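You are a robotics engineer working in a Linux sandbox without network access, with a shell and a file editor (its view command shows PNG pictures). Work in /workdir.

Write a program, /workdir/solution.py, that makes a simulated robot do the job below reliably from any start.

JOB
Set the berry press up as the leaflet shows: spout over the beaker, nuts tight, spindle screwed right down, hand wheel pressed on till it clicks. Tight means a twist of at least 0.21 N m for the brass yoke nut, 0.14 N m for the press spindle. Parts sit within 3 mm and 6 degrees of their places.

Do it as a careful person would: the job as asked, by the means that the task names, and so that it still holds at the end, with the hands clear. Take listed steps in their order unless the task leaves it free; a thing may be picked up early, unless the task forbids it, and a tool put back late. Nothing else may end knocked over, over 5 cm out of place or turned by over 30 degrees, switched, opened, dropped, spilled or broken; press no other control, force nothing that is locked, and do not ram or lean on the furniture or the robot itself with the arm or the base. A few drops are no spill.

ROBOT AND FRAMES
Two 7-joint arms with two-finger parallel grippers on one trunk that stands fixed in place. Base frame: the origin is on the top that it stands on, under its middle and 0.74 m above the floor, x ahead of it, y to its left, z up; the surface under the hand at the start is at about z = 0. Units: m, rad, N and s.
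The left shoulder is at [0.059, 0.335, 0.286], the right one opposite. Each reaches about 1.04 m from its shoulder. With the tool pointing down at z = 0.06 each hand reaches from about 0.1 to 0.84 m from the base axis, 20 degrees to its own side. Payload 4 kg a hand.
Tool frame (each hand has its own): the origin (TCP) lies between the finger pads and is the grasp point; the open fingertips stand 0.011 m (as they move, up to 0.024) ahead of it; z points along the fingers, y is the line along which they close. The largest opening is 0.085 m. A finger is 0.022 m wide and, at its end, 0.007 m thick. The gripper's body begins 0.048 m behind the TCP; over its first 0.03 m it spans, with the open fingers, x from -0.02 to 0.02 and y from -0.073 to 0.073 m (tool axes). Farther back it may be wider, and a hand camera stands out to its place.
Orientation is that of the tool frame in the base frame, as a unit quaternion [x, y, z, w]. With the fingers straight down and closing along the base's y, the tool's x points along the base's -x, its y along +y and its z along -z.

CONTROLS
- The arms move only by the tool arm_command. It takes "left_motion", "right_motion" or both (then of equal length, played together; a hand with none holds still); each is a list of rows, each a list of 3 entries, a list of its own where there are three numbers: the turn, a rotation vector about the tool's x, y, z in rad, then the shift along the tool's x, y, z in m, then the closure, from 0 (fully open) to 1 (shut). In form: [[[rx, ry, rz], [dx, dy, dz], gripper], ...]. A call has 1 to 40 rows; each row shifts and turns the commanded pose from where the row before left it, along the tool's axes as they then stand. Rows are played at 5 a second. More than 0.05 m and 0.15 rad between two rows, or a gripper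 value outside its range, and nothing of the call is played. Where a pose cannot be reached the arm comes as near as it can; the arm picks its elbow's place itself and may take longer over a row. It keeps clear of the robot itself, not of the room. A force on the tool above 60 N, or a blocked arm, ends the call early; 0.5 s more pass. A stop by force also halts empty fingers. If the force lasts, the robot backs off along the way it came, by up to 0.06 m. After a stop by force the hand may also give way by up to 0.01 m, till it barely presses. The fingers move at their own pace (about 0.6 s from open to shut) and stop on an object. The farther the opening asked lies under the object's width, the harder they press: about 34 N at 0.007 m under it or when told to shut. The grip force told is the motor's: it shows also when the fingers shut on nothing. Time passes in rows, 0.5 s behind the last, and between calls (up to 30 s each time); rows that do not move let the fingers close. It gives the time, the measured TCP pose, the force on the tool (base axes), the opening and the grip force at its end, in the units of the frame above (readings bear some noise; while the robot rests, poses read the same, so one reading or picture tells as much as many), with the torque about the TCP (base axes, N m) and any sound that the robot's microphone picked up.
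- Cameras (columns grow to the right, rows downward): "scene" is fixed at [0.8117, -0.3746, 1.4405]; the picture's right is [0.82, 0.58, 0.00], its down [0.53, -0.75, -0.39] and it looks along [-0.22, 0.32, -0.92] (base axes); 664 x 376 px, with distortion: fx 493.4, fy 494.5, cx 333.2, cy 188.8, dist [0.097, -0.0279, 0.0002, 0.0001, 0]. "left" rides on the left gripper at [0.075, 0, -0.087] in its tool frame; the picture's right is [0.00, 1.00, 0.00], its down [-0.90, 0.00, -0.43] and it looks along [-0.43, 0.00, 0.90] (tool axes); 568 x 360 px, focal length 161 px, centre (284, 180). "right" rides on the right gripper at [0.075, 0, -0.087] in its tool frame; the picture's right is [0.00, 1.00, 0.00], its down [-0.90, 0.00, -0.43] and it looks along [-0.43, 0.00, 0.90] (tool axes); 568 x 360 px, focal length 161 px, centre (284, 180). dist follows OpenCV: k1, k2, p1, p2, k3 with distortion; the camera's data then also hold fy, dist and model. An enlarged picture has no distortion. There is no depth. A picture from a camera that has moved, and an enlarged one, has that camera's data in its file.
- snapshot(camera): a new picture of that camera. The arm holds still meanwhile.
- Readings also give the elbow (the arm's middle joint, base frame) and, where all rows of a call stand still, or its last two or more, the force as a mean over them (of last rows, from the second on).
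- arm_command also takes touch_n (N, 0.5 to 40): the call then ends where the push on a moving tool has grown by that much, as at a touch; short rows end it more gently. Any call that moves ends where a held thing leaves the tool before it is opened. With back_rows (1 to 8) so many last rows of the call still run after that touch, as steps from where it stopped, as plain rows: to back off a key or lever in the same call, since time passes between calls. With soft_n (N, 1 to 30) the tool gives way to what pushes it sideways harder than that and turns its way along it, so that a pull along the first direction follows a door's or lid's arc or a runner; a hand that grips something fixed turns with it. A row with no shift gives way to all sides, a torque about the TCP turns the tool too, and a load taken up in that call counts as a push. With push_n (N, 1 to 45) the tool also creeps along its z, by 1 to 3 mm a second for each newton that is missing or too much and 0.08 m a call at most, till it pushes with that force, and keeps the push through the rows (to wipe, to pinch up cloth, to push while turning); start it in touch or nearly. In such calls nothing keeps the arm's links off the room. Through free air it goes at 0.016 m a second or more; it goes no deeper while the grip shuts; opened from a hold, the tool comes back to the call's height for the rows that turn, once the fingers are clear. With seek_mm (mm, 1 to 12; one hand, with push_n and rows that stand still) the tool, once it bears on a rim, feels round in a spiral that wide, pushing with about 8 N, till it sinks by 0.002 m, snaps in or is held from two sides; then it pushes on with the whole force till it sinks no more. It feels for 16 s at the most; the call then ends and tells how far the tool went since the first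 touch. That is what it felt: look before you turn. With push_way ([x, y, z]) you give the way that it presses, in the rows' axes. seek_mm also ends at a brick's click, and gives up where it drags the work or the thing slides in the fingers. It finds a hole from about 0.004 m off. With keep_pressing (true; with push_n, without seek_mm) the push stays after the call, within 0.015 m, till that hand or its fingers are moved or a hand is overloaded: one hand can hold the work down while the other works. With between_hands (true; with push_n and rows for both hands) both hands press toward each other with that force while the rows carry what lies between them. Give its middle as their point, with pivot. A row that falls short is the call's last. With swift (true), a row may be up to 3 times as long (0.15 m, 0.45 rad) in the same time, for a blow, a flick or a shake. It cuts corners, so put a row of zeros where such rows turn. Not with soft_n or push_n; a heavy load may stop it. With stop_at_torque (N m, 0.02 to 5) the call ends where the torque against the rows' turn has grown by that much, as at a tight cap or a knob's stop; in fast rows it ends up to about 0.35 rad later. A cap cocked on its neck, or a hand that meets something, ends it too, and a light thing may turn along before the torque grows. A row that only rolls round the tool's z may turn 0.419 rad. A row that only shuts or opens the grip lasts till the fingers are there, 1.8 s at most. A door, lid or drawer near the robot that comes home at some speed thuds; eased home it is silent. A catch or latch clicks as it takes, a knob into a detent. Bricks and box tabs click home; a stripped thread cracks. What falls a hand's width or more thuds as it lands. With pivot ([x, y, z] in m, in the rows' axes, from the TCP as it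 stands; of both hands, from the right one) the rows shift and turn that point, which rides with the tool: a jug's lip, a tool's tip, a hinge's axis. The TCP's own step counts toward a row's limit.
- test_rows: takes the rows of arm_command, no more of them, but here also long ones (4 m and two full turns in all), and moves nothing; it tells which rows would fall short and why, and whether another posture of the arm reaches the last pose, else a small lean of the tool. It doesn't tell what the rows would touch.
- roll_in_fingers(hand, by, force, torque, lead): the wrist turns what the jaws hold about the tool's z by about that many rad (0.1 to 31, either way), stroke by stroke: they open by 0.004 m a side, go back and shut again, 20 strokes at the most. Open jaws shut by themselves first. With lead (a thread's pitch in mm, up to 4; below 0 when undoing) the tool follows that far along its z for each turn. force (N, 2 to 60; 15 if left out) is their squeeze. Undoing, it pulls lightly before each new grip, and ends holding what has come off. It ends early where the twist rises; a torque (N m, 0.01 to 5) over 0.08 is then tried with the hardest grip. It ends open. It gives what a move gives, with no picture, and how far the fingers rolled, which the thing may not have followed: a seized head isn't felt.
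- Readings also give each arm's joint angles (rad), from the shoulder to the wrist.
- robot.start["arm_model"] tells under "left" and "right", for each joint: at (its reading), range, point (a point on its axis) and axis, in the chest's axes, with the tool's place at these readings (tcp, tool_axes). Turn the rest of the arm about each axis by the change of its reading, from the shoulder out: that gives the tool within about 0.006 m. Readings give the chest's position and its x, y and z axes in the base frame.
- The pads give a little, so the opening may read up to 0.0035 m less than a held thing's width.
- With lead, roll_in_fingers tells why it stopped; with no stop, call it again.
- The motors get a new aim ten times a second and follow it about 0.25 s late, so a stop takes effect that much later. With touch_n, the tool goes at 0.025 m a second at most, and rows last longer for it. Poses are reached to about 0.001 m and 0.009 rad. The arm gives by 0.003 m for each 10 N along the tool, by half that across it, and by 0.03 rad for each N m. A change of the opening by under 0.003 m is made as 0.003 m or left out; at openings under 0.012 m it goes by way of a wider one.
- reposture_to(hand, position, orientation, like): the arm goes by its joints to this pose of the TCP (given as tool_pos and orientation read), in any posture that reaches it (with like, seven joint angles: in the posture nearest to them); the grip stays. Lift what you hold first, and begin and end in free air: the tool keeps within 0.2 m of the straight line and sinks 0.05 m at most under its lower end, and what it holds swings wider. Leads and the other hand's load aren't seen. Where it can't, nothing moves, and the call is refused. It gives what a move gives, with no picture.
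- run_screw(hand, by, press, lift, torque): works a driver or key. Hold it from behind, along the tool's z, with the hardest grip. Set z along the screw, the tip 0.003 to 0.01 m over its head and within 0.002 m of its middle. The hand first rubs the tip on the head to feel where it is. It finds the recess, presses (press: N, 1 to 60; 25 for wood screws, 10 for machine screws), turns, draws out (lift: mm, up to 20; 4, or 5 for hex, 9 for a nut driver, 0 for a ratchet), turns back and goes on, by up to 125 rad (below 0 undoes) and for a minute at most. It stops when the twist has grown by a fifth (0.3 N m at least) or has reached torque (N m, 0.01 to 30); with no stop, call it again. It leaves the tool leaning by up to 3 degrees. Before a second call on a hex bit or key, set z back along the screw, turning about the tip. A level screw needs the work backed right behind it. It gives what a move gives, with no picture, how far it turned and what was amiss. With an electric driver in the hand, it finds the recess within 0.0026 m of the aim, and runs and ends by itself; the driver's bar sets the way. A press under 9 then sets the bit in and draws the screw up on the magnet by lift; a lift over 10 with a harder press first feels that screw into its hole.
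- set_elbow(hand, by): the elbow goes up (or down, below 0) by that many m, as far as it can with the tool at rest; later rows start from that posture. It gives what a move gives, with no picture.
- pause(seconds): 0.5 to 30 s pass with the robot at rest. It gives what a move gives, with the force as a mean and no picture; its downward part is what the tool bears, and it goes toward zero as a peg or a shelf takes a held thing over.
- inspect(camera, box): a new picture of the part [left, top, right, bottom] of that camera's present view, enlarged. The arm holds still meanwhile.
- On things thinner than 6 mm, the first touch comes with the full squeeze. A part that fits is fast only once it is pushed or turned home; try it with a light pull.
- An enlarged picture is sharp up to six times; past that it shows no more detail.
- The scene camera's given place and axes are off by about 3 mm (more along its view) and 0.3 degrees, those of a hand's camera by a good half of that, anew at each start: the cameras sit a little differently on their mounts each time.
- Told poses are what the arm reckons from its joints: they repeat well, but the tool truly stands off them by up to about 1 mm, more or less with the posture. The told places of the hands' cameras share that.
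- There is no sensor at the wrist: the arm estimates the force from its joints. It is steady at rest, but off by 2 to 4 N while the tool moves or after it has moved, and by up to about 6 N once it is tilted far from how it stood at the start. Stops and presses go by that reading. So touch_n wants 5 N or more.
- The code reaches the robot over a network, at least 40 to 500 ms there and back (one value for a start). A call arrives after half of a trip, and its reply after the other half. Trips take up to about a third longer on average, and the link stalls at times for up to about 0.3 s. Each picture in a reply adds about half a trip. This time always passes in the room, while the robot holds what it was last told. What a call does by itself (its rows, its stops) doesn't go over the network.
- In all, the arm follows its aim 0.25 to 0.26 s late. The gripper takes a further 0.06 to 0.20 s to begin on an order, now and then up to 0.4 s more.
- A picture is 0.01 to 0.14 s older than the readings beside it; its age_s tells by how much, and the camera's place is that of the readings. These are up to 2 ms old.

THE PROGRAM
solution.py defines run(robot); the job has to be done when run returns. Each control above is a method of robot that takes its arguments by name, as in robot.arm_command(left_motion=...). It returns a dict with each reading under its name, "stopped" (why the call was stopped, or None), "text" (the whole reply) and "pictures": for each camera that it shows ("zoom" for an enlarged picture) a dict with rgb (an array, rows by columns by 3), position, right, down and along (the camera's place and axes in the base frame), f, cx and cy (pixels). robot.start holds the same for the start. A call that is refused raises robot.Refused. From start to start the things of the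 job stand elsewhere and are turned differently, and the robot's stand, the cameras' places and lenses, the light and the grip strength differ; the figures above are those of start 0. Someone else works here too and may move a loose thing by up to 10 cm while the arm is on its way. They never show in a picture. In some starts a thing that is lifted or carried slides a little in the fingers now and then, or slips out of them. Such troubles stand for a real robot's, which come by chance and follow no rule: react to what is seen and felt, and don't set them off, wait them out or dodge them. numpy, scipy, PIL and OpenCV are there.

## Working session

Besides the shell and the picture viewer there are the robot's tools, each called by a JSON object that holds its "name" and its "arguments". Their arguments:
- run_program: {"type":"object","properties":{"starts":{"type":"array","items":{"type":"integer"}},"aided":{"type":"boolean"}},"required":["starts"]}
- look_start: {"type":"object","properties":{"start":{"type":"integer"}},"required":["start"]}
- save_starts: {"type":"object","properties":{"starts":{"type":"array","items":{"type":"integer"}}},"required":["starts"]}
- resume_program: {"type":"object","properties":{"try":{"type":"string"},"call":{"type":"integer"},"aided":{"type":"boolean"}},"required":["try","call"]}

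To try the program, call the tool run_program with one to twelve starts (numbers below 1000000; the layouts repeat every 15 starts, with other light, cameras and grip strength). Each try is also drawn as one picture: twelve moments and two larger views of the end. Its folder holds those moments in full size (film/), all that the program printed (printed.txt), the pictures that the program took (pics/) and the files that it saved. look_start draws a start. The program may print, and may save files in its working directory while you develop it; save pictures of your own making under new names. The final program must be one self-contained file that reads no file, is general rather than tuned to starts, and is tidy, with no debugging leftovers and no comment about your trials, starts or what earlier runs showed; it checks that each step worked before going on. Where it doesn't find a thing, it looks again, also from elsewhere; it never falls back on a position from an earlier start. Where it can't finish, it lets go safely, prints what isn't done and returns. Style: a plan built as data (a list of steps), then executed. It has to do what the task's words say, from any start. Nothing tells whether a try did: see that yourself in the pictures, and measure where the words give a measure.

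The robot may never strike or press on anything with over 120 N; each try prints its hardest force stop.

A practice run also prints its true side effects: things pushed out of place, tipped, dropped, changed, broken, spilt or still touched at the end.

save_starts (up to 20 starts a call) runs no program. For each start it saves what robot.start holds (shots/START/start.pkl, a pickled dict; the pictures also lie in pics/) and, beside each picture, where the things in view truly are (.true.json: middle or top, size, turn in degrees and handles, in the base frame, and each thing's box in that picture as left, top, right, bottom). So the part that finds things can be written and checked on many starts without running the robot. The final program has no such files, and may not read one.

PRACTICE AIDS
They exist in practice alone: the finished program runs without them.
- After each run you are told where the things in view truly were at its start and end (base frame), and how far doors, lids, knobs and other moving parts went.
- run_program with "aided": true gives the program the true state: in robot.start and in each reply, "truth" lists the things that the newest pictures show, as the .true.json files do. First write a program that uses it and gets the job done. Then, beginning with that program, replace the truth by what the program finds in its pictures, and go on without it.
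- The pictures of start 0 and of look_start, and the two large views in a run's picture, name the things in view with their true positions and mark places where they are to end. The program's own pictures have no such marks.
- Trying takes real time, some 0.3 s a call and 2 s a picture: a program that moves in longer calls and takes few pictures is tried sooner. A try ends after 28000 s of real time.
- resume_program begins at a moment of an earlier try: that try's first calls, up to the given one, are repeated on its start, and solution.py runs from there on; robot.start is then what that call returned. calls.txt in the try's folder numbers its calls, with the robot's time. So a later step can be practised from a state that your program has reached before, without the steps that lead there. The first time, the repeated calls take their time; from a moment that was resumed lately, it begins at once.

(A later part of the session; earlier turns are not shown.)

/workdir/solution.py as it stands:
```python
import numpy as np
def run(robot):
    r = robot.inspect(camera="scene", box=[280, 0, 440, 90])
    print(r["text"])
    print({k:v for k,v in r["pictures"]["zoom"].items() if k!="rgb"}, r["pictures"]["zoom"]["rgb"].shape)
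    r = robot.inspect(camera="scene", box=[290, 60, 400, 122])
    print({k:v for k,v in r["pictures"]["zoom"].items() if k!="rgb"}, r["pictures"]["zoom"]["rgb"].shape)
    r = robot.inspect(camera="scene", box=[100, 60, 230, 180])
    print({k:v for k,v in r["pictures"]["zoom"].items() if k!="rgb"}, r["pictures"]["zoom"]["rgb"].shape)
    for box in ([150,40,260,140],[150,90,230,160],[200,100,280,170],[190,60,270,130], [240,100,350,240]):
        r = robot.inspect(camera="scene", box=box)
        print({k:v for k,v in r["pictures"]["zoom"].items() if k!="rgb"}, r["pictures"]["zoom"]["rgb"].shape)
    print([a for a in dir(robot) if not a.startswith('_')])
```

View /workdir/pics/a.png

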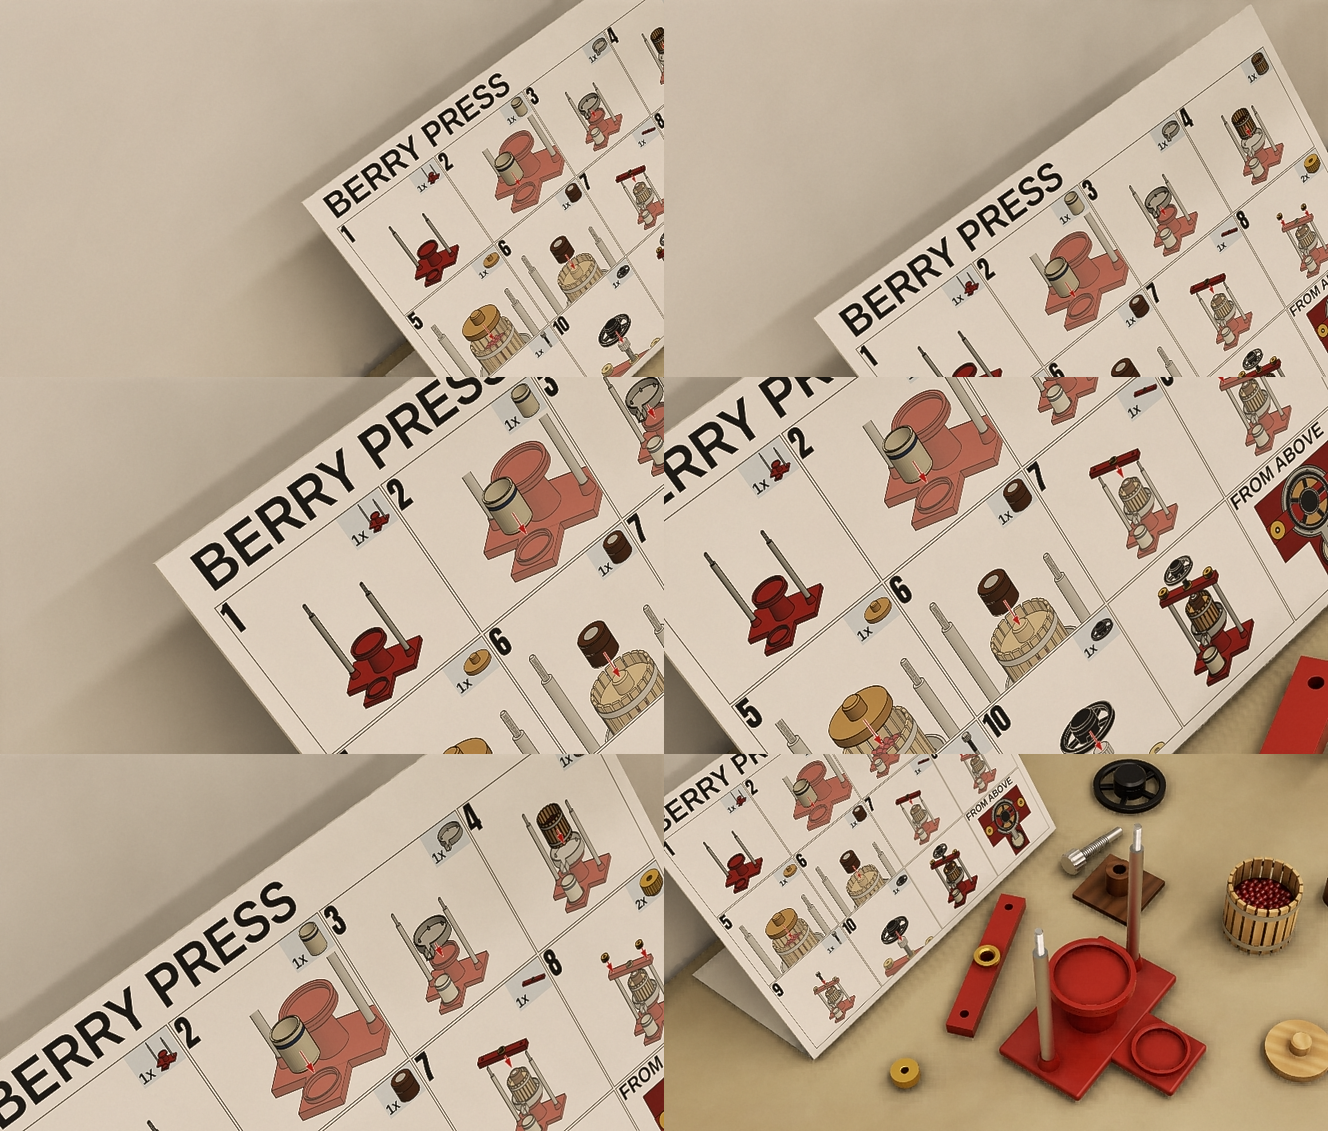

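View /workdir/pics/m8.png

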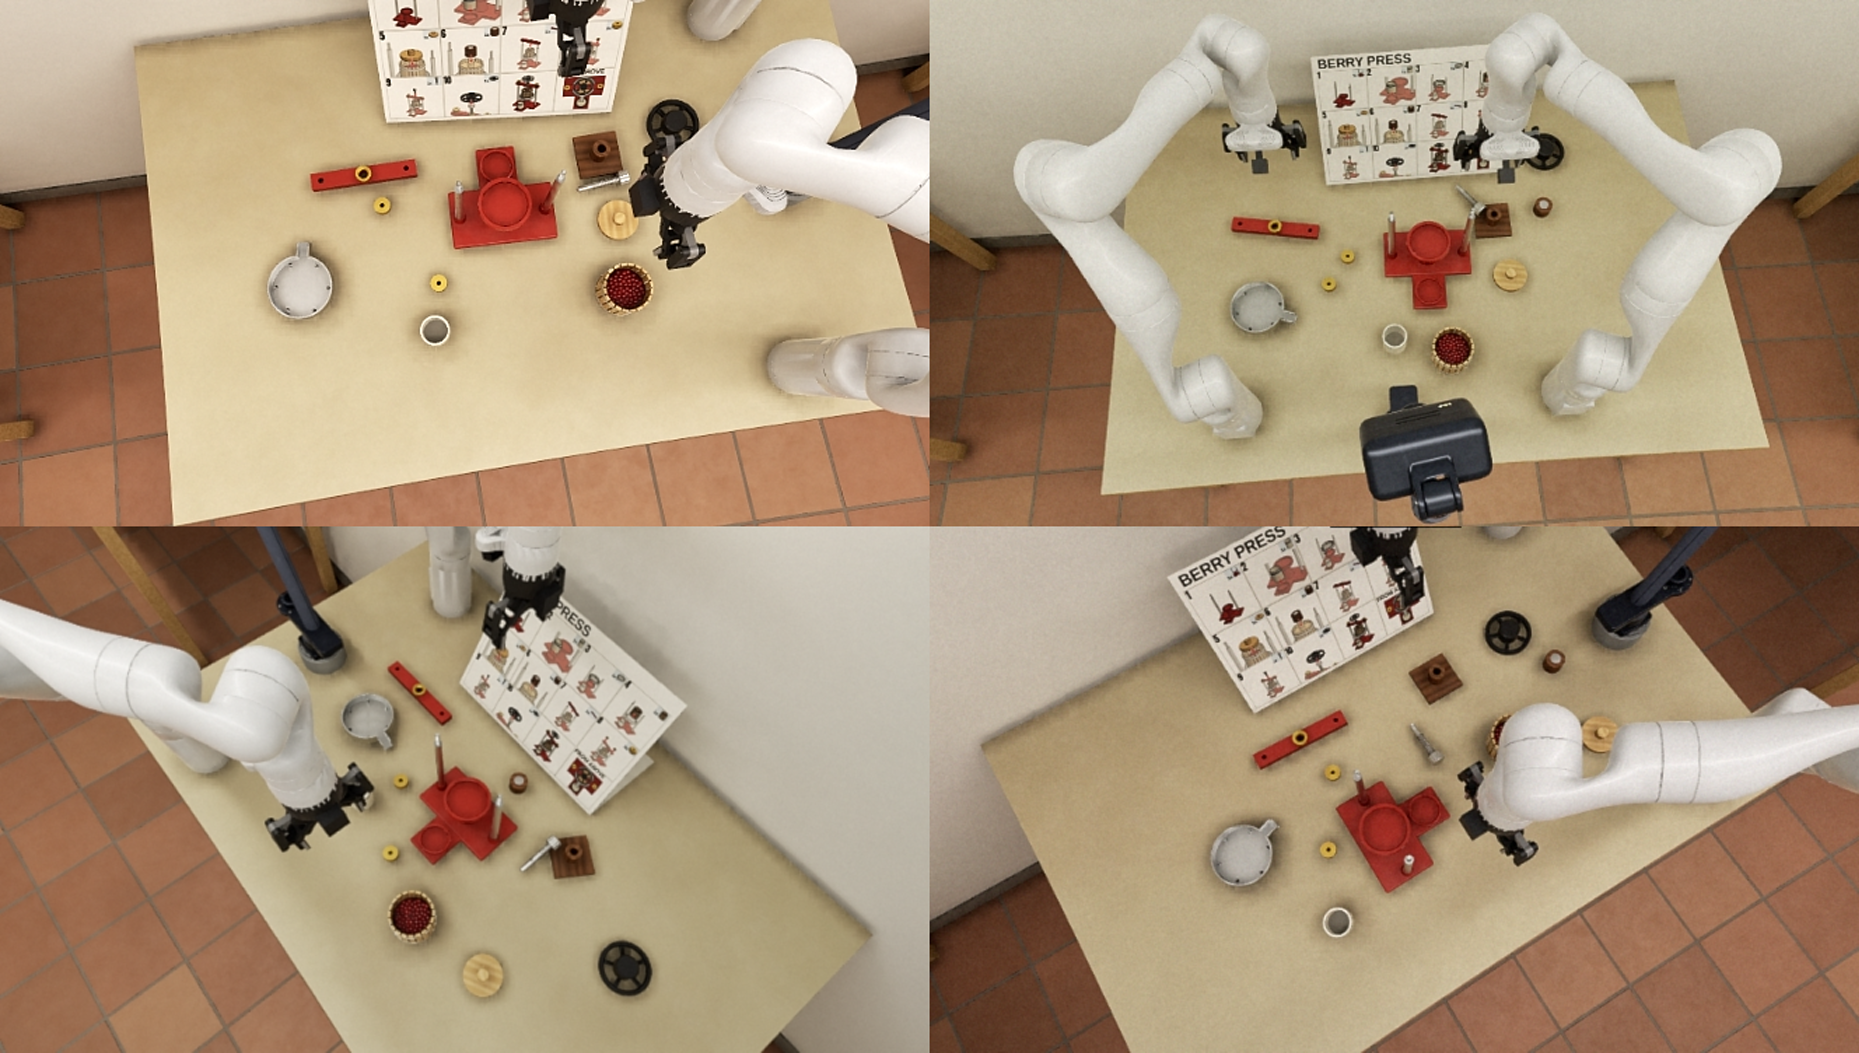

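View /workdir/pics/m12.png

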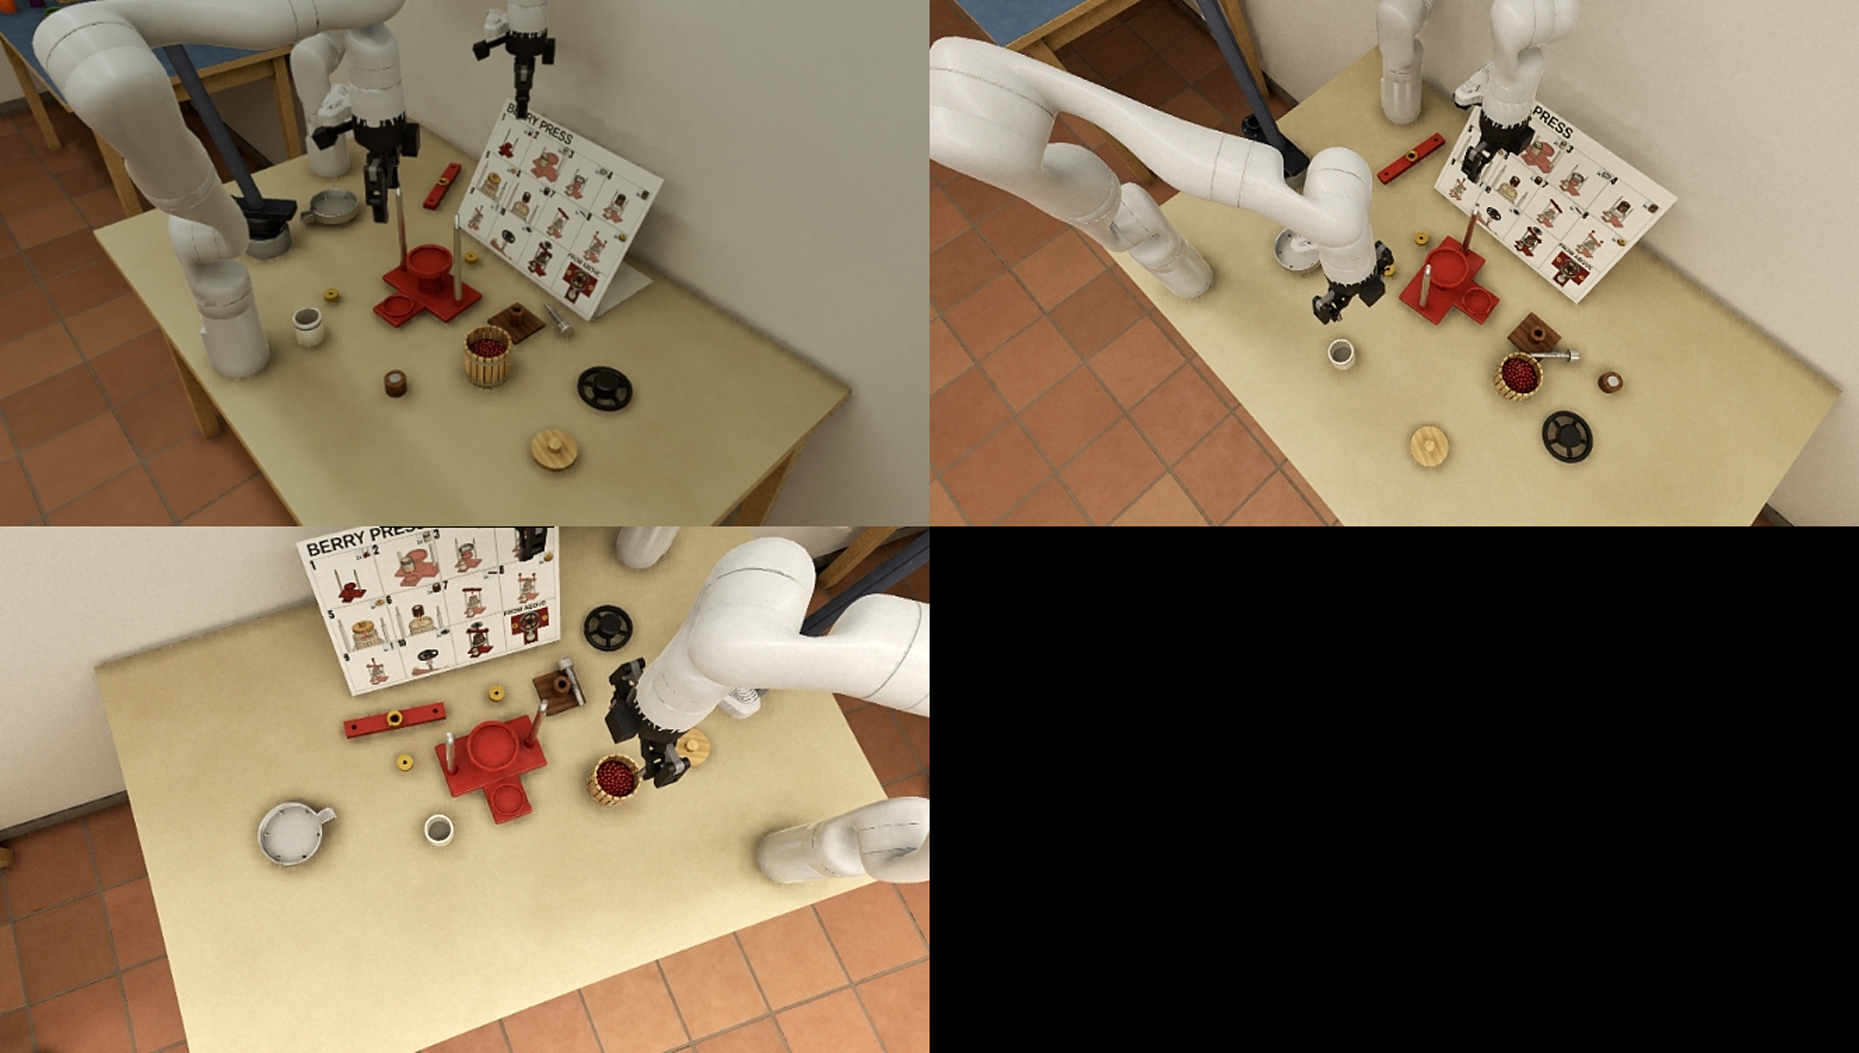

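```bash
cd /workdir; cat runs/002_start3/calls.txt; python3 -c "
import pickle,numpy as np
np.set_printoptions(precision=3,suppress=True,linewidth=200)
for i in range(15):
    d=pickle.load(open(f'shots/{i}/start.pkl','rb'))
    p=d['pictures']
    print(i,p['scene']['position'],p['scene']['along'],p['scene']['f'],p['scene']['rgb'].shape,p['left']['f'],p['left']['rgb'].shape,p['right']['f'],d['left_tool_pos'],d['right_tool_pos'],d['left_orientation'],d['chest position'], p['scene'].get('model'))
"
```

```text
1 0.3 s inspect
2 0.5 s inspect
3 0.6 s inspect
4 0.7 s inspect
5 0.9 s inspect
6 1.1 s inspect
7 1.2 s inspect
8 1.3 s inspect
0 [ 0.812 -0.375  1.44 ] [-0.225  0.32  -0.92 ] 493.4 (376, 664, 3) 161.1 (360, 568, 3) 161.1 [0.4245, 0.1769, 0.2706] [0.4294, -0.1657, 0.2906] [-0.001, 1.0, -0.001, 0.0] [-0.0, 0.0, 0.2858] radial
1 [ 0.449 -0.287  1.168] [-0.001  0.168 -0.986] 442.8 (376, 664, 3) 161.1 (360, 568, 3) 161.1 [0.4432, 0.1202, 0.3011] [0.4673, -0.2781, 0.2755] [0.001, 1.0, 0.0, -0.001] [-0.0001, 0.0001, 0.2857] radial
2 [0.489 0.244 1.1  ] [ 0.014 -0.211 -0.977] 493.4 (376, 664, 3) 161.1 (360, 568, 3) 161.1 [0.4249, 0.1767, 0.3714] [0.4169, -0.1937, 0.3578] [-0.001, 1.0, 0.0, 0.0] [0.0002, -0.0, 0.2858] radial
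3 [1.106 0.351 0.923] [-0.48  -0.333 -0.812] 378.7 (376, 664, 3) 161.1 (360, 568, 3) 161.1 [0.4271, 0.1692, 0.3724] [0.4192, -0.1889, 0.3414] [0.0, 1.0, 0.001, 0.0] [-0.0, 0.0, 0.2856] radial
4 [0.076 0.111 1.056] [ 0.269 -0.112 -0.957] 420.2 (376, 664, 3) 161.1 (360, 568, 3) 161.1 [0.4193, 0.1911, 0.3665] [0.462, -0.2866, 0.3059] [-0.002, 1.0, 0.0, 0.0] [-0.0, -0.0, 0.2857] radial
5 [ 0.782 -0.197  1.03 ] [-0.256  0.214 -0.943] 367.2 (376, 664, 3) 161.1 (360, 568, 3) 161.1 [0.4074, 0.213, 0.3478] [0.4277, -0.1681, 0.2691] [0.0, 1.0, 0.0, 0.0] [0.0002, -0.0, 0.2857] radial
6 [ 1.131 -0.572  0.658] [-0.632  0.537 -0.559] 444.3 (376, 664, 3) 161.1 (360, 568, 3) 161.1 [0.4191, 0.1896, 0.3432] [0.4302, -0.1612, 0.2858] [0.0, 1.0, 0.0, 0.0] [0.0, 0.0002, 0.286] radial
7 [ 1.355 -0.54   1.089] [-0.608  0.357 -0.709] 493.4 (376, 664, 3) 161.1 (360, 568, 3) 161.1 [0.4294, 0.1642, 0.3179] [0.4139, -0.2013, 0.3709] [0.001, 1.0, 0.0, 0.0] [0.0002, 0.0001, 0.2858] radial
8 [0.629 0.243 1.131] [-0.026 -0.162 -0.987] 451.5 (376, 664, 3) 161.1 (360, 568, 3) 161.1 [0.3628, 0.0981, 0.3689] [0.4258, -0.174, 0.3179] [0.0, 1.0, 0.0, -0.001] [-0.0002, 0.0, 0.2859] radial
9 [-0.18   0.034  1.428] [ 0.354 -0.026 -0.935] 493.4 (376, 664, 3) 161.1 (360, 568, 3) 161.1 [0.4952, 0.2237, 0.2717] [0.4218, -0.1842, 0.3243] [0.0, 1.0, 0.0, 0.0] [0.0001, 0.0, 0.2859] radial
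10 [ 0.831 -0.261  1.066] [-0.308  0.254 -0.917] 394.4 (376, 664, 3) 161.1 (360, 568, 3) 161.1 [0.4143, 0.1996, 0.3383] [0.4927, -0.2287, 0.3166] [0.0, 1.0, 0.0, 0.0] [0.0001, -0.0, 0.2857] radial
11 [0.684 0.267 1.102] [-0.113 -0.185 -0.976] 416.2 (376, 664, 3) 161.1 (360, 568, 3) 161.1 [0.4986, 0.2156, 0.2794] [0.4247, -0.1768, 0.3022] [0.0, 1.0, 0.0, 0.0] [0.0001, 0.0002, 0.2858] radial
12 [ 0.541 -1.161  0.947] [-0.066  0.767 -0.638] 493.4 (376, 664, 3) 161.1 (360, 568, 3) 161.1 [0.5379, 0.0787, 0.3281] [0.343, -0.3049, 0.3529] [0.0, 1.0, 0.0, 0.0] [-0.0001, 0.0001, 0.2856] radial
13 [ 0.676 -0.311  1.076] [-0.277  0.277 -0.92 ] 368.4 (376, 664, 3) 161.1 (360, 568, 3) 161.1 [0.416, 0.1957, 0.2771] [0.4329, -0.1555, 0.2802] [0.0, 1.0, 0.0, 0.002] [0.0001, -0.0, 0.2861] radial
14 [0.636 0.244 1.101] [-0.071 -0.201 -0.977] 424.9 (376, 664, 3) 161.1 (360, 568, 3) 161.1 [0.3615, 0.1042, 0.3666] [0.3821, -0.2561, 0.3183] [0.0, 1.0, 0.0, 0.0] [-0.0, -0.0001, 0.2858] radial
```

```bash
mkdir -p /workdir/dev; cd /workdir; cat > dev/explore_base.py <<'EOF'
import numpy as np, time, pickle
from scipy.spatial.transform import Rotation as Rot
np.set_printoptions(precision=4, suppress=True, linewidth=200)
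def down(yaw):
    """tool down, tool x along heading yaw"""
    c,s=np.cos(yaw),np.sin(yaw)
    return np.array([[c,s,0],[s,-c,0],[0,0,-1.]])
def rv(v): return Rot.from_rotvec(v).as_matrix()
CAMP=np.array([0.075,0,-0.087]); CAMA=np.array([-0.43,0,0.903])
class B:
    def __init__(s,robot):
        s.r=robot; s.st=dict(robot.start); s.g={'left':0.,'right':0.}
    def up(s,r):
        s.st.update(r); return r
    def pose(s,h):
        return np.array(s.st[h+'_tool_pos'],float), Rot.from_quat(s.st[h+'_orientation']).as_matrix()
    def rows(s,h,way,g=None,step=0.04,turn=0.14):
        p,R=s.pose(h); out=[]
        if g is not None: s.g[h]=g
        for q,Q in way:
            q=np.array(q,float)
            w=Rot.from_matrix(R.T@Q).as_rotvec()
            n=max(1,int(np.ceil(max(np.linalg.norm(q-p)/step,np.linalg.norm(w)/turn))))
            d=(q-p)/n
            for i in range(n):
                out.append([list(w/n),list(R.T@d),s.g[h]])
                R=R@rv(w/n)
            p=q
        return out
    def go(s,h,way,g=None,step=0.04,turn=0.14,**k):
        rows=s.rows(h,way,g,step,turn)
        for i in range(0,len(rows),40):
            r=s.up(s.r.arm_command(**{h+'_motion':rows[i:i+40]},**k))
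            if r['stopped']: print('STOP',r['stopped']); break
        return r
    def grip(s,h,g,n=1):
        s.g[h]=g
        return s.up(s.r.arm_command(**{h+'_motion':[[[0,0,0],[0,0,0],g]]*n}))
    def cam(s,h):
        p,R=s.pose(h)
        a=CAMA/np.linalg.norm(CAMA)
        return p+R@CAMP, R@np.array([0,1,0.]), R@np.array([-a[2],0,a[0]]), R@a
    def zoom(s,h,pt,half):
        c,r,d,a=s.cam(h); v=np.array(pt)-c
        u=284+161.1*(v@r)/(v@a); w=180+161.1*(v@d)/(v@a); k=161.1*half/(v@a)
        box=[int(max(0,u-k)),int(max(0,w-k)),int(min(568,u+k)),int(min(360,w+k))]
        return s.r.inspect(camera=h,box=box)
def truth(st):
    T={}
    for t in st['truth']:
        n=t['name'].split()[-1]
        if n=='nut' and n in T: 
            if np.allclose(T[n]['centre'],t['centre']): continue
            n='nut2'
        T[n]=t
    return T
EOF
cat > dev/e1.py <<'EOF'
def run(robot):
    import os,sys
    print(os.getcwd(), os.listdir('.'), sys.argv)
    b=B(robot)
    print(robot.start['truth'])
    h='left'
    p,R=b.pose(h)
    r=b.go(h,[([0.42,0.1,0.36],down(np.pi))])
    print(r.keys(), r['text'], r.get('pictures',{}).keys())
    # look at leaflet (start 4: leaflet ahead of the robot)
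    h='right'
    Q=down(np.pi)@rv([0,-0.35,0])
    r=b.go(h,[([0.46,-0.15,0.33],down(np.pi)),([0.53,-0.09,0.28],Q)])
    print(r['text'])
    r=robot.snapshot(camera=h)
    for y in (0.06,-0.04,-0.14,-0.24):
        for (x,z) in ((0.68,0.19),(0.63,0.12),(0.59,0.05)):
            b.zoom(h,[x,y,z],0.05)
EOF
cat dev/explore_base.py dev/e1.py > solution.py
```

```text
(no output)
```

{"name": "run_program", "arguments": {"starts": [4], "aided": true}}

```text
start 4: the program ran to its end; ended at 6 s after 15 calls; force stops 0; side effects: none; picture: runs/003_start4/film.png
truly, at the start (base frame, m): berry press frame middle [0.427, -0.058, 0.116], turned -101.0 degrees; juice beaker middle [0.205, -0.002, 0.028], turned -65.0 degrees; juice pan middle [0.354, 0.276, 0.016], turned -102.0 degrees; currant basket middle [0.189, -0.197, 0.038], turned -137.0 degrees; press plate middle [0.212, -0.347, 0.014], turned -143.0 degrees; pressure block middle [0.393, -0.366, 0.015], turned -90.0 degrees; press yoke middle [0.603, 0.257, 0.011], turned 117.0 degrees; brass yoke nut middle [0.289, 0.041, 0.009], turned 95.0 degrees; brass yoke nut middle [0.443, 0.122, 0.009], turned -39.0 degrees; press spindle middle [0.488, -0.263, 0.015], turned -44.0 degrees; black hand wheel middle [0.534, -0.4, 0.014], turned -83.0 degrees; spindle holder middle [0.45, -0.23, 0.02], turned -90.0 degrees; press leaflet middle [0.669, -0.093, 0.133], turned -88.0 degrees
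truly, at the end (base frame, m): berry press frame middle [0.427, -0.058, 0.116], turned -101.0 degrees; juice beaker middle [0.205, -0.002, 0.028], turned -65.0 degrees; juice pan middle [0.354, 0.276, 0.016], turned -102.0 degrees; currant basket middle [0.189, -0.197, 0.038], turned -137.0 degrees; press plate middle [0.212, -0.347, 0.014], turned -143.0 degrees; pressure block middle [0.393, -0.366, 0.015], turned -90.0 degrees; press yoke middle [0.603, 0.257, 0.011], turned 117.0 degrees; brass yoke nut middle [0.289, 0.041, 0.009], turned 95.0 degrees; brass yoke nut middle [0.443, 0.122, 0.009], turned -39.0 degrees; press spindle middle [0.488, -0.263, 0.015], turned -44.0 degrees; black hand wheel middle [0.534, -0.4, 0.014], turned -83.0 degrees; press leaflet middle [0.669, -0.093, 0.133], turned -88.0 degrees; spindle holder middle [0.45, -0.23, 0.02], turned -90.0 degrees
96], 'yaw': -44.0, 'tilt': 91, 'foot_top_z': [-0.003, 0.033]}, {'name': 'black hand wheel', 'centre': [0.534, -0.4, 0.014], 'size': [0.092, 0.092, 0.027], 'yaw': -83.0, 'tilt': 0, 'foot_top_z': [0.0, 0.027]}, {'name': 'spindle holder', 'centre': [0.45, -0.23, 0.02], 'size': [0.08, 0.08, 0.04], 'yaw': -90.0, 'tilt': 0, 'foot_top_z': [0.0, 0.04]}, {'name': 'press leaflet', 'centre': [0.669, -0.093, 0.133], 'size': [0.42, 0.193, 0.265], 'yaw': -88.0, 'tilt': 0, 'foot_top_z': [0.0, 0.265]}]
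dict_keys(['stopped', 'text', 't', 'left_tool_pos', 'left_orientation', 'left_wrist_force', 'left_moment', 'left_opening', 'left_grasp_force', 'left_joint angles', 'left_elbow', 'right_tool_pos', 'right_orientation', 'right_wrist_force', 'right_moment', 'right_opening', 'right_grasp_force', 'right_joint angles', 'right_elbow', "left joints allow a turn about the tool's z of", 'chest position', 'chest axes', 'truth', 'pictures']) t: 1.3
left_tool_pos: [0.4195, 0.0992, 0.36]
left_orientation: [-0.002, 1.0, 0.001, 0.0]
left_wrist_force: [2.7, 0.5, -1.6]
left_moment: [-0.01, 0.38, 0.24]
left_opening: 0.0851
left_grasp_force: 0.2
left_joint angles: [0.115, 0.344, -0.67, 1.347, 0.211, 1.524, 2.372]
left_elbow: [0.1978, 0.3211, 0.6831]
right_tool_pos: [0.4618, -0.2869, 0.3059]
right_orientation: [0.0, 1.0, 0.0, 0.001]
right_wrist_force: [-0.1, 0.2, 0.0]
right_moment: [0.0, -0.01, -0.03]
right_opening: 0.0851
right_grasp_force: 0.1
right_joint angles: [-0.74, 0.635, -1.468, 1.559, 0.634, 1.518, 2.4]
right_elbow: [0.2331, -0.503, 0.628]
left joints allow a turn about the tool's z of: [1.396, -5.76]
chest position: [-0.0, -0.0, 0.2857]
chest axes: [[1.0, 0.0, 0.0], [0.0, 1.0, 0.0], [0.0, 0.0, 1.0]] dict_keys([])
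t: 3.5
left_tool_pos: [0.4196, 0.0998, 0.36]
left_orientation: [-0.002, 1.0, 0.0, 0.0]
left_wrist_force: [2.7, 0.4, -1.7]
left_moment: [0.01, 0.39, 0.23]
left_opening: 0.0851
left_grasp_force: 0.1
left_joint angles: [0.112, 0.342, -0.67, 1.349, 0.209, 1.522, 2.375]
left_elbow: [0.1969, 0.321, 0.684]
right_tool_pos: [0.53, -0.0904, 0.2794]
right_orientation: [0.002, 0.985, -0.002, 0.173]
right_wrist_force: [0.3, -0.7, 1.6]
right_moment: [0.01, 0.07, 0.01]
right_opening: 0.0851
right_grasp_force: 0.1
right_joint angles: [-0.129, 0.623, -1.197, 1.559, 0.922, 1.234, 1.92]
right_elbow: [0.298, -0.3699, 0.6311]
right joints allow a turn about the tool's z of: [5.585, -1.222]
chest position: [-0.0, -0.0, 0.2857]
chest axes: [[1.0, 0.0001, 0.0], [-0.0001, 1.0, 0.0], [0.0, 0.0, 1.0]]
```

```bash
cd /workdir; head -c 400 runs/003_start4/printed.txt; cat > dev/mont.py <<'EOF'
import cv2,numpy as np,glob,sys
# usage: mont.py out cols scale files...
out,cols,sc=sys.argv[1],int(sys.argv[2]),float(sys.argv[3])
fs=sys.argv[4:]
ims=[cv2.imread(f) for f in fs]
H=max(i.shape[0] for i in ims);W=max(i.shape[1] for i in ims)
L=[]
for f,i in zip(fs,ims):
    c=np.zeros((H,W,3),np.uint8);c[:i.shape[0],:i.shape[1]]=i
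    c=cv2.resize(c,None,fx=sc,fy=sc,interpolation=cv2.INTER_CUBIC if sc>1 else cv2.INTER_AREA)
    cv2.putText(c,f.split('/')[-1][:-4],(3,14),0,0.45,(255,0,255),1)
    L.append(c)
while len(L)%cols: L.append(np.zeros_like(L[0]))
cv2.imwrite(out,np.vstack([np.hstack(L[k:k+cols]) for k in range(0,len(L),cols)]))
EOF
python3 dev/mont.py pics/a.png 3 1 runs/003_start4/pics/*zoom.png; ls runs/003_start4/pics
```

```text
[{'name': 'berry press frame', 'centre': [0.427, -0.058, 0.116], 'size': [0.19, 0.18, 0.231], 'yaw': -101.0, 'tilt': 0, 'foot_top_z': [0.0, 0.231]}, {'name': 'juice beaker', 'centre': [0.205, -0.002, 0.028], 'size': [0.05, 0.05, 0.055], 'yaw': -65.0, 'tilt': 0, 'foot_top_z': [0.0, 0.055]}, {'name'000_left.json
000_left.png
000_right.json
000_right.png
000_scene.json
000_scene.png
003_right.json
003_right.png
004_zoom.json
004_zoom.png
005_zoom.json
005_zoom.png
006_zoom.json
006_zoom.png
007_zoom.json
007_zoom.png
008_zoom.json
008_zoom.png
009_zoom.json
009_zoom.png
010_zoom.json
010_zoom.png
011_zoom.json
011_zoom.png
012_zoom.json
012_zoom.png
014_zoom.json
014_zoom.png
015_zoom.json
015_zoom.png
016_zoom.json
016_zoom.png
```

View /workdir/pics/a.png

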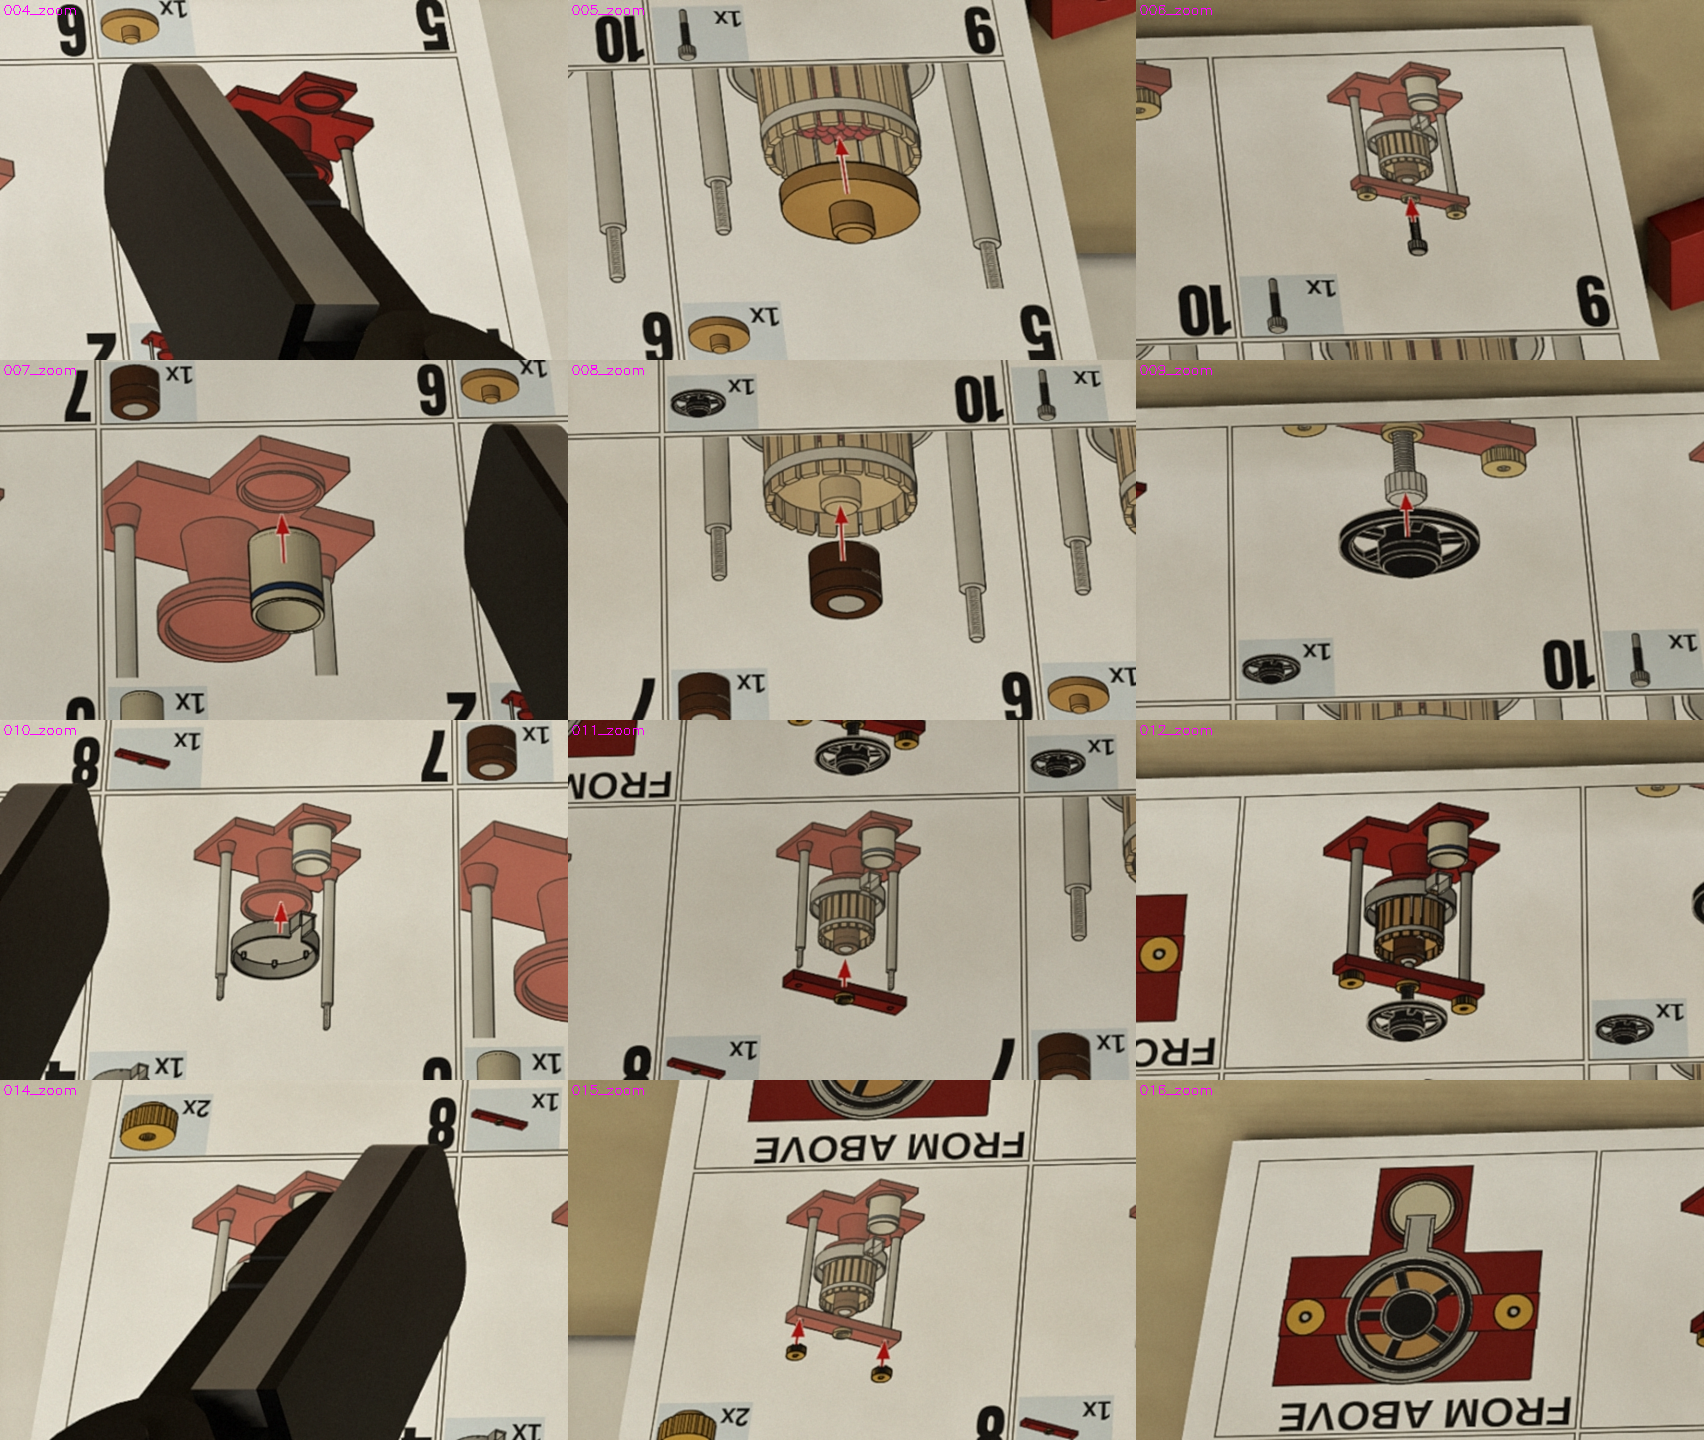

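```bash
cd /workdir; cat > dev/e1.py <<'EOF'
def run(robot):
    b=B(robot)
    T=truth(robot.start)
    D=down(np.pi)
    def look(h,n,z,half,dy):
        c=np.array(T[n]['centre']); p,R=b.pose(h)
        t=np.array([c[0]+0.075,c[1],z])
        b.go(h,[([p[0],p[1],0.3],D),([t[0],t[1],0.3],D),(t,D)]); b.grip(h,0)
        b.zoom(h,c,half)
        b.go(h,[(t+[-0.06,dy,0],D)]); b.grip(h,0)
        b.zoom(h,c,half*1.2)
    look('left','pan',0.08,0.075,0.13)
    look('left','yoke',0.07,0.1,0.13)
    look('left','nut2',0.05,0.02,0.12)
    look('left','beaker',0.09,0.04,0.14)
    p,R=b.pose('left')
    b.go('left',[([p[0],p[1],0.3],D),([0.4,0.35,0.33],D)])
    look('right','basket',0.11,0.05,-0.14)
    look('right','plate',0.07,0.045,-0.12)
    look('right','block',0.07,0.025,-0.12)
    look('right','wheel',0.06,0.055,-0.12)
    h='right'
    p,R=b.pose(h)
    b.go(h,[([p[0],p[1],0.12],D),([0.48,-0.36,0.08],D)]); b.grip(h,0)
    b.zoom(h,[0.47,-0.245,0.02],0.07)
    b.go(h,[([0.48,-0.26,0.10],D)]); b.grip(h,0)
    b.zoom(h,[0.47,-0.245,0.02],0.07)
    b.go(h,[([0.48,-0.26,0.30],D),([0.49,-0.058,0.3],D)]); b.grip(h,0)
    b.zoom(h,[0.427,-0.058,0.05],0.11)
    b.go(h,[([0.4,-0.26,0.30],D),([0.42,-0.30,0.2],D)]); b.grip(h,0)
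    b.zoom(h,[0.427,-0.058,0.05],0.11)
    b.go(h,[([0.25,-0.26,0.30],D),([0.22,-0.058,0.25],down(np.pi)@rv([0,-0.5,0]))]); b.grip(h,0)
    robot.snapshot(camera=h)
    b.zoom(h,[0.427,-0.058,0.05],0.11)
    b.zoom(h,[0.47,-0.14,0.21],0.03)
EOF
cat dev/explore_base.py dev/e1.py > solution.py
```

```text
(no output)
```

{"name": "run_program", "arguments": {"starts": [4], "aided": true}}

```text
start 4: the program ran to its end; ended at 81 s after 66 calls; force stops 0; side effects: none; picture: runs/004_start4/film.png
truly, at the start (base frame, m): berry press frame middle [0.427, -0.058, 0.116], turned -101.0 degrees; juice beaker middle [0.205, -0.002, 0.028], turned -65.0 degrees; juice pan middle [0.354, 0.276, 0.016], turned -102.0 degrees; currant basket middle [0.189, -0.197, 0.038], turned -137.0 degrees; press plate middle [0.212, -0.347, 0.014], turned -143.0 degrees; pressure block middle [0.393, -0.366, 0.015], turned -90.0 degrees; press yoke middle [0.603, 0.257, 0.011], turned 117.0 degrees; brass yoke nut middle [0.289, 0.041, 0.009], turned 95.0 degrees; brass yoke nut middle [0.443, 0.122, 0.009], turned -39.0 degrees; press spindle middle [0.488, -0.263, 0.015], turned -44.0 degrees; black hand wheel middle [0.534, -0.4, 0.014], turned -83.0 degrees; spindle holder middle [0.45, -0.23, 0.02], turned -90.0 degrees; press leaflet middle [0.669, -0.093, 0.133], turned -88.0 degrees
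truly, at the end (base frame, m): berry press frame middle [0.427, -0.058, 0.116], turned -101.0 degrees; juice beaker middle [0.205, -0.002, 0.028], turned -65.0 degrees; juice pan middle [0.433, 0.215, 0.016], turned -101.0 degrees; currant basket middle [0.189, -0.197, 0.038], turned -137.0 degrees; press plate middle [0.212, -0.347, 0.014], turned -143.0 degrees; pressure block middle [0.393, -0.366, 0.015], turned -90.0 degrees; press yoke middle [0.603, 0.257, 0.011], turned 117.0 degrees; brass yoke nut middle [0.289, 0.041, 0.009], turned 95.0 degrees; brass yoke nut middle [0.443, 0.122, 0.009], turned -39.0 degrees; press spindle middle [0.488, -0.263, 0.015], turned -44.0 degrees; black hand wheel middle [0.534, -0.4, 0.014], turned -83.0 degrees; spindle holder middle [0.45, -0.23, 0.02], turned -90.0 degrees
```

```bash
cd /workdir; cat runs/004_start4/printed.txt; f=(runs/004_start4/pics/*zoom.png); echo ${#f[@]}; python3 dev/mont.py pics/a.png 3 1.1 ${f[@]:0:12};  python3 dev/mont.py pics/b.png 3 1.1 ${f[@]:12}
```

```text
22
```

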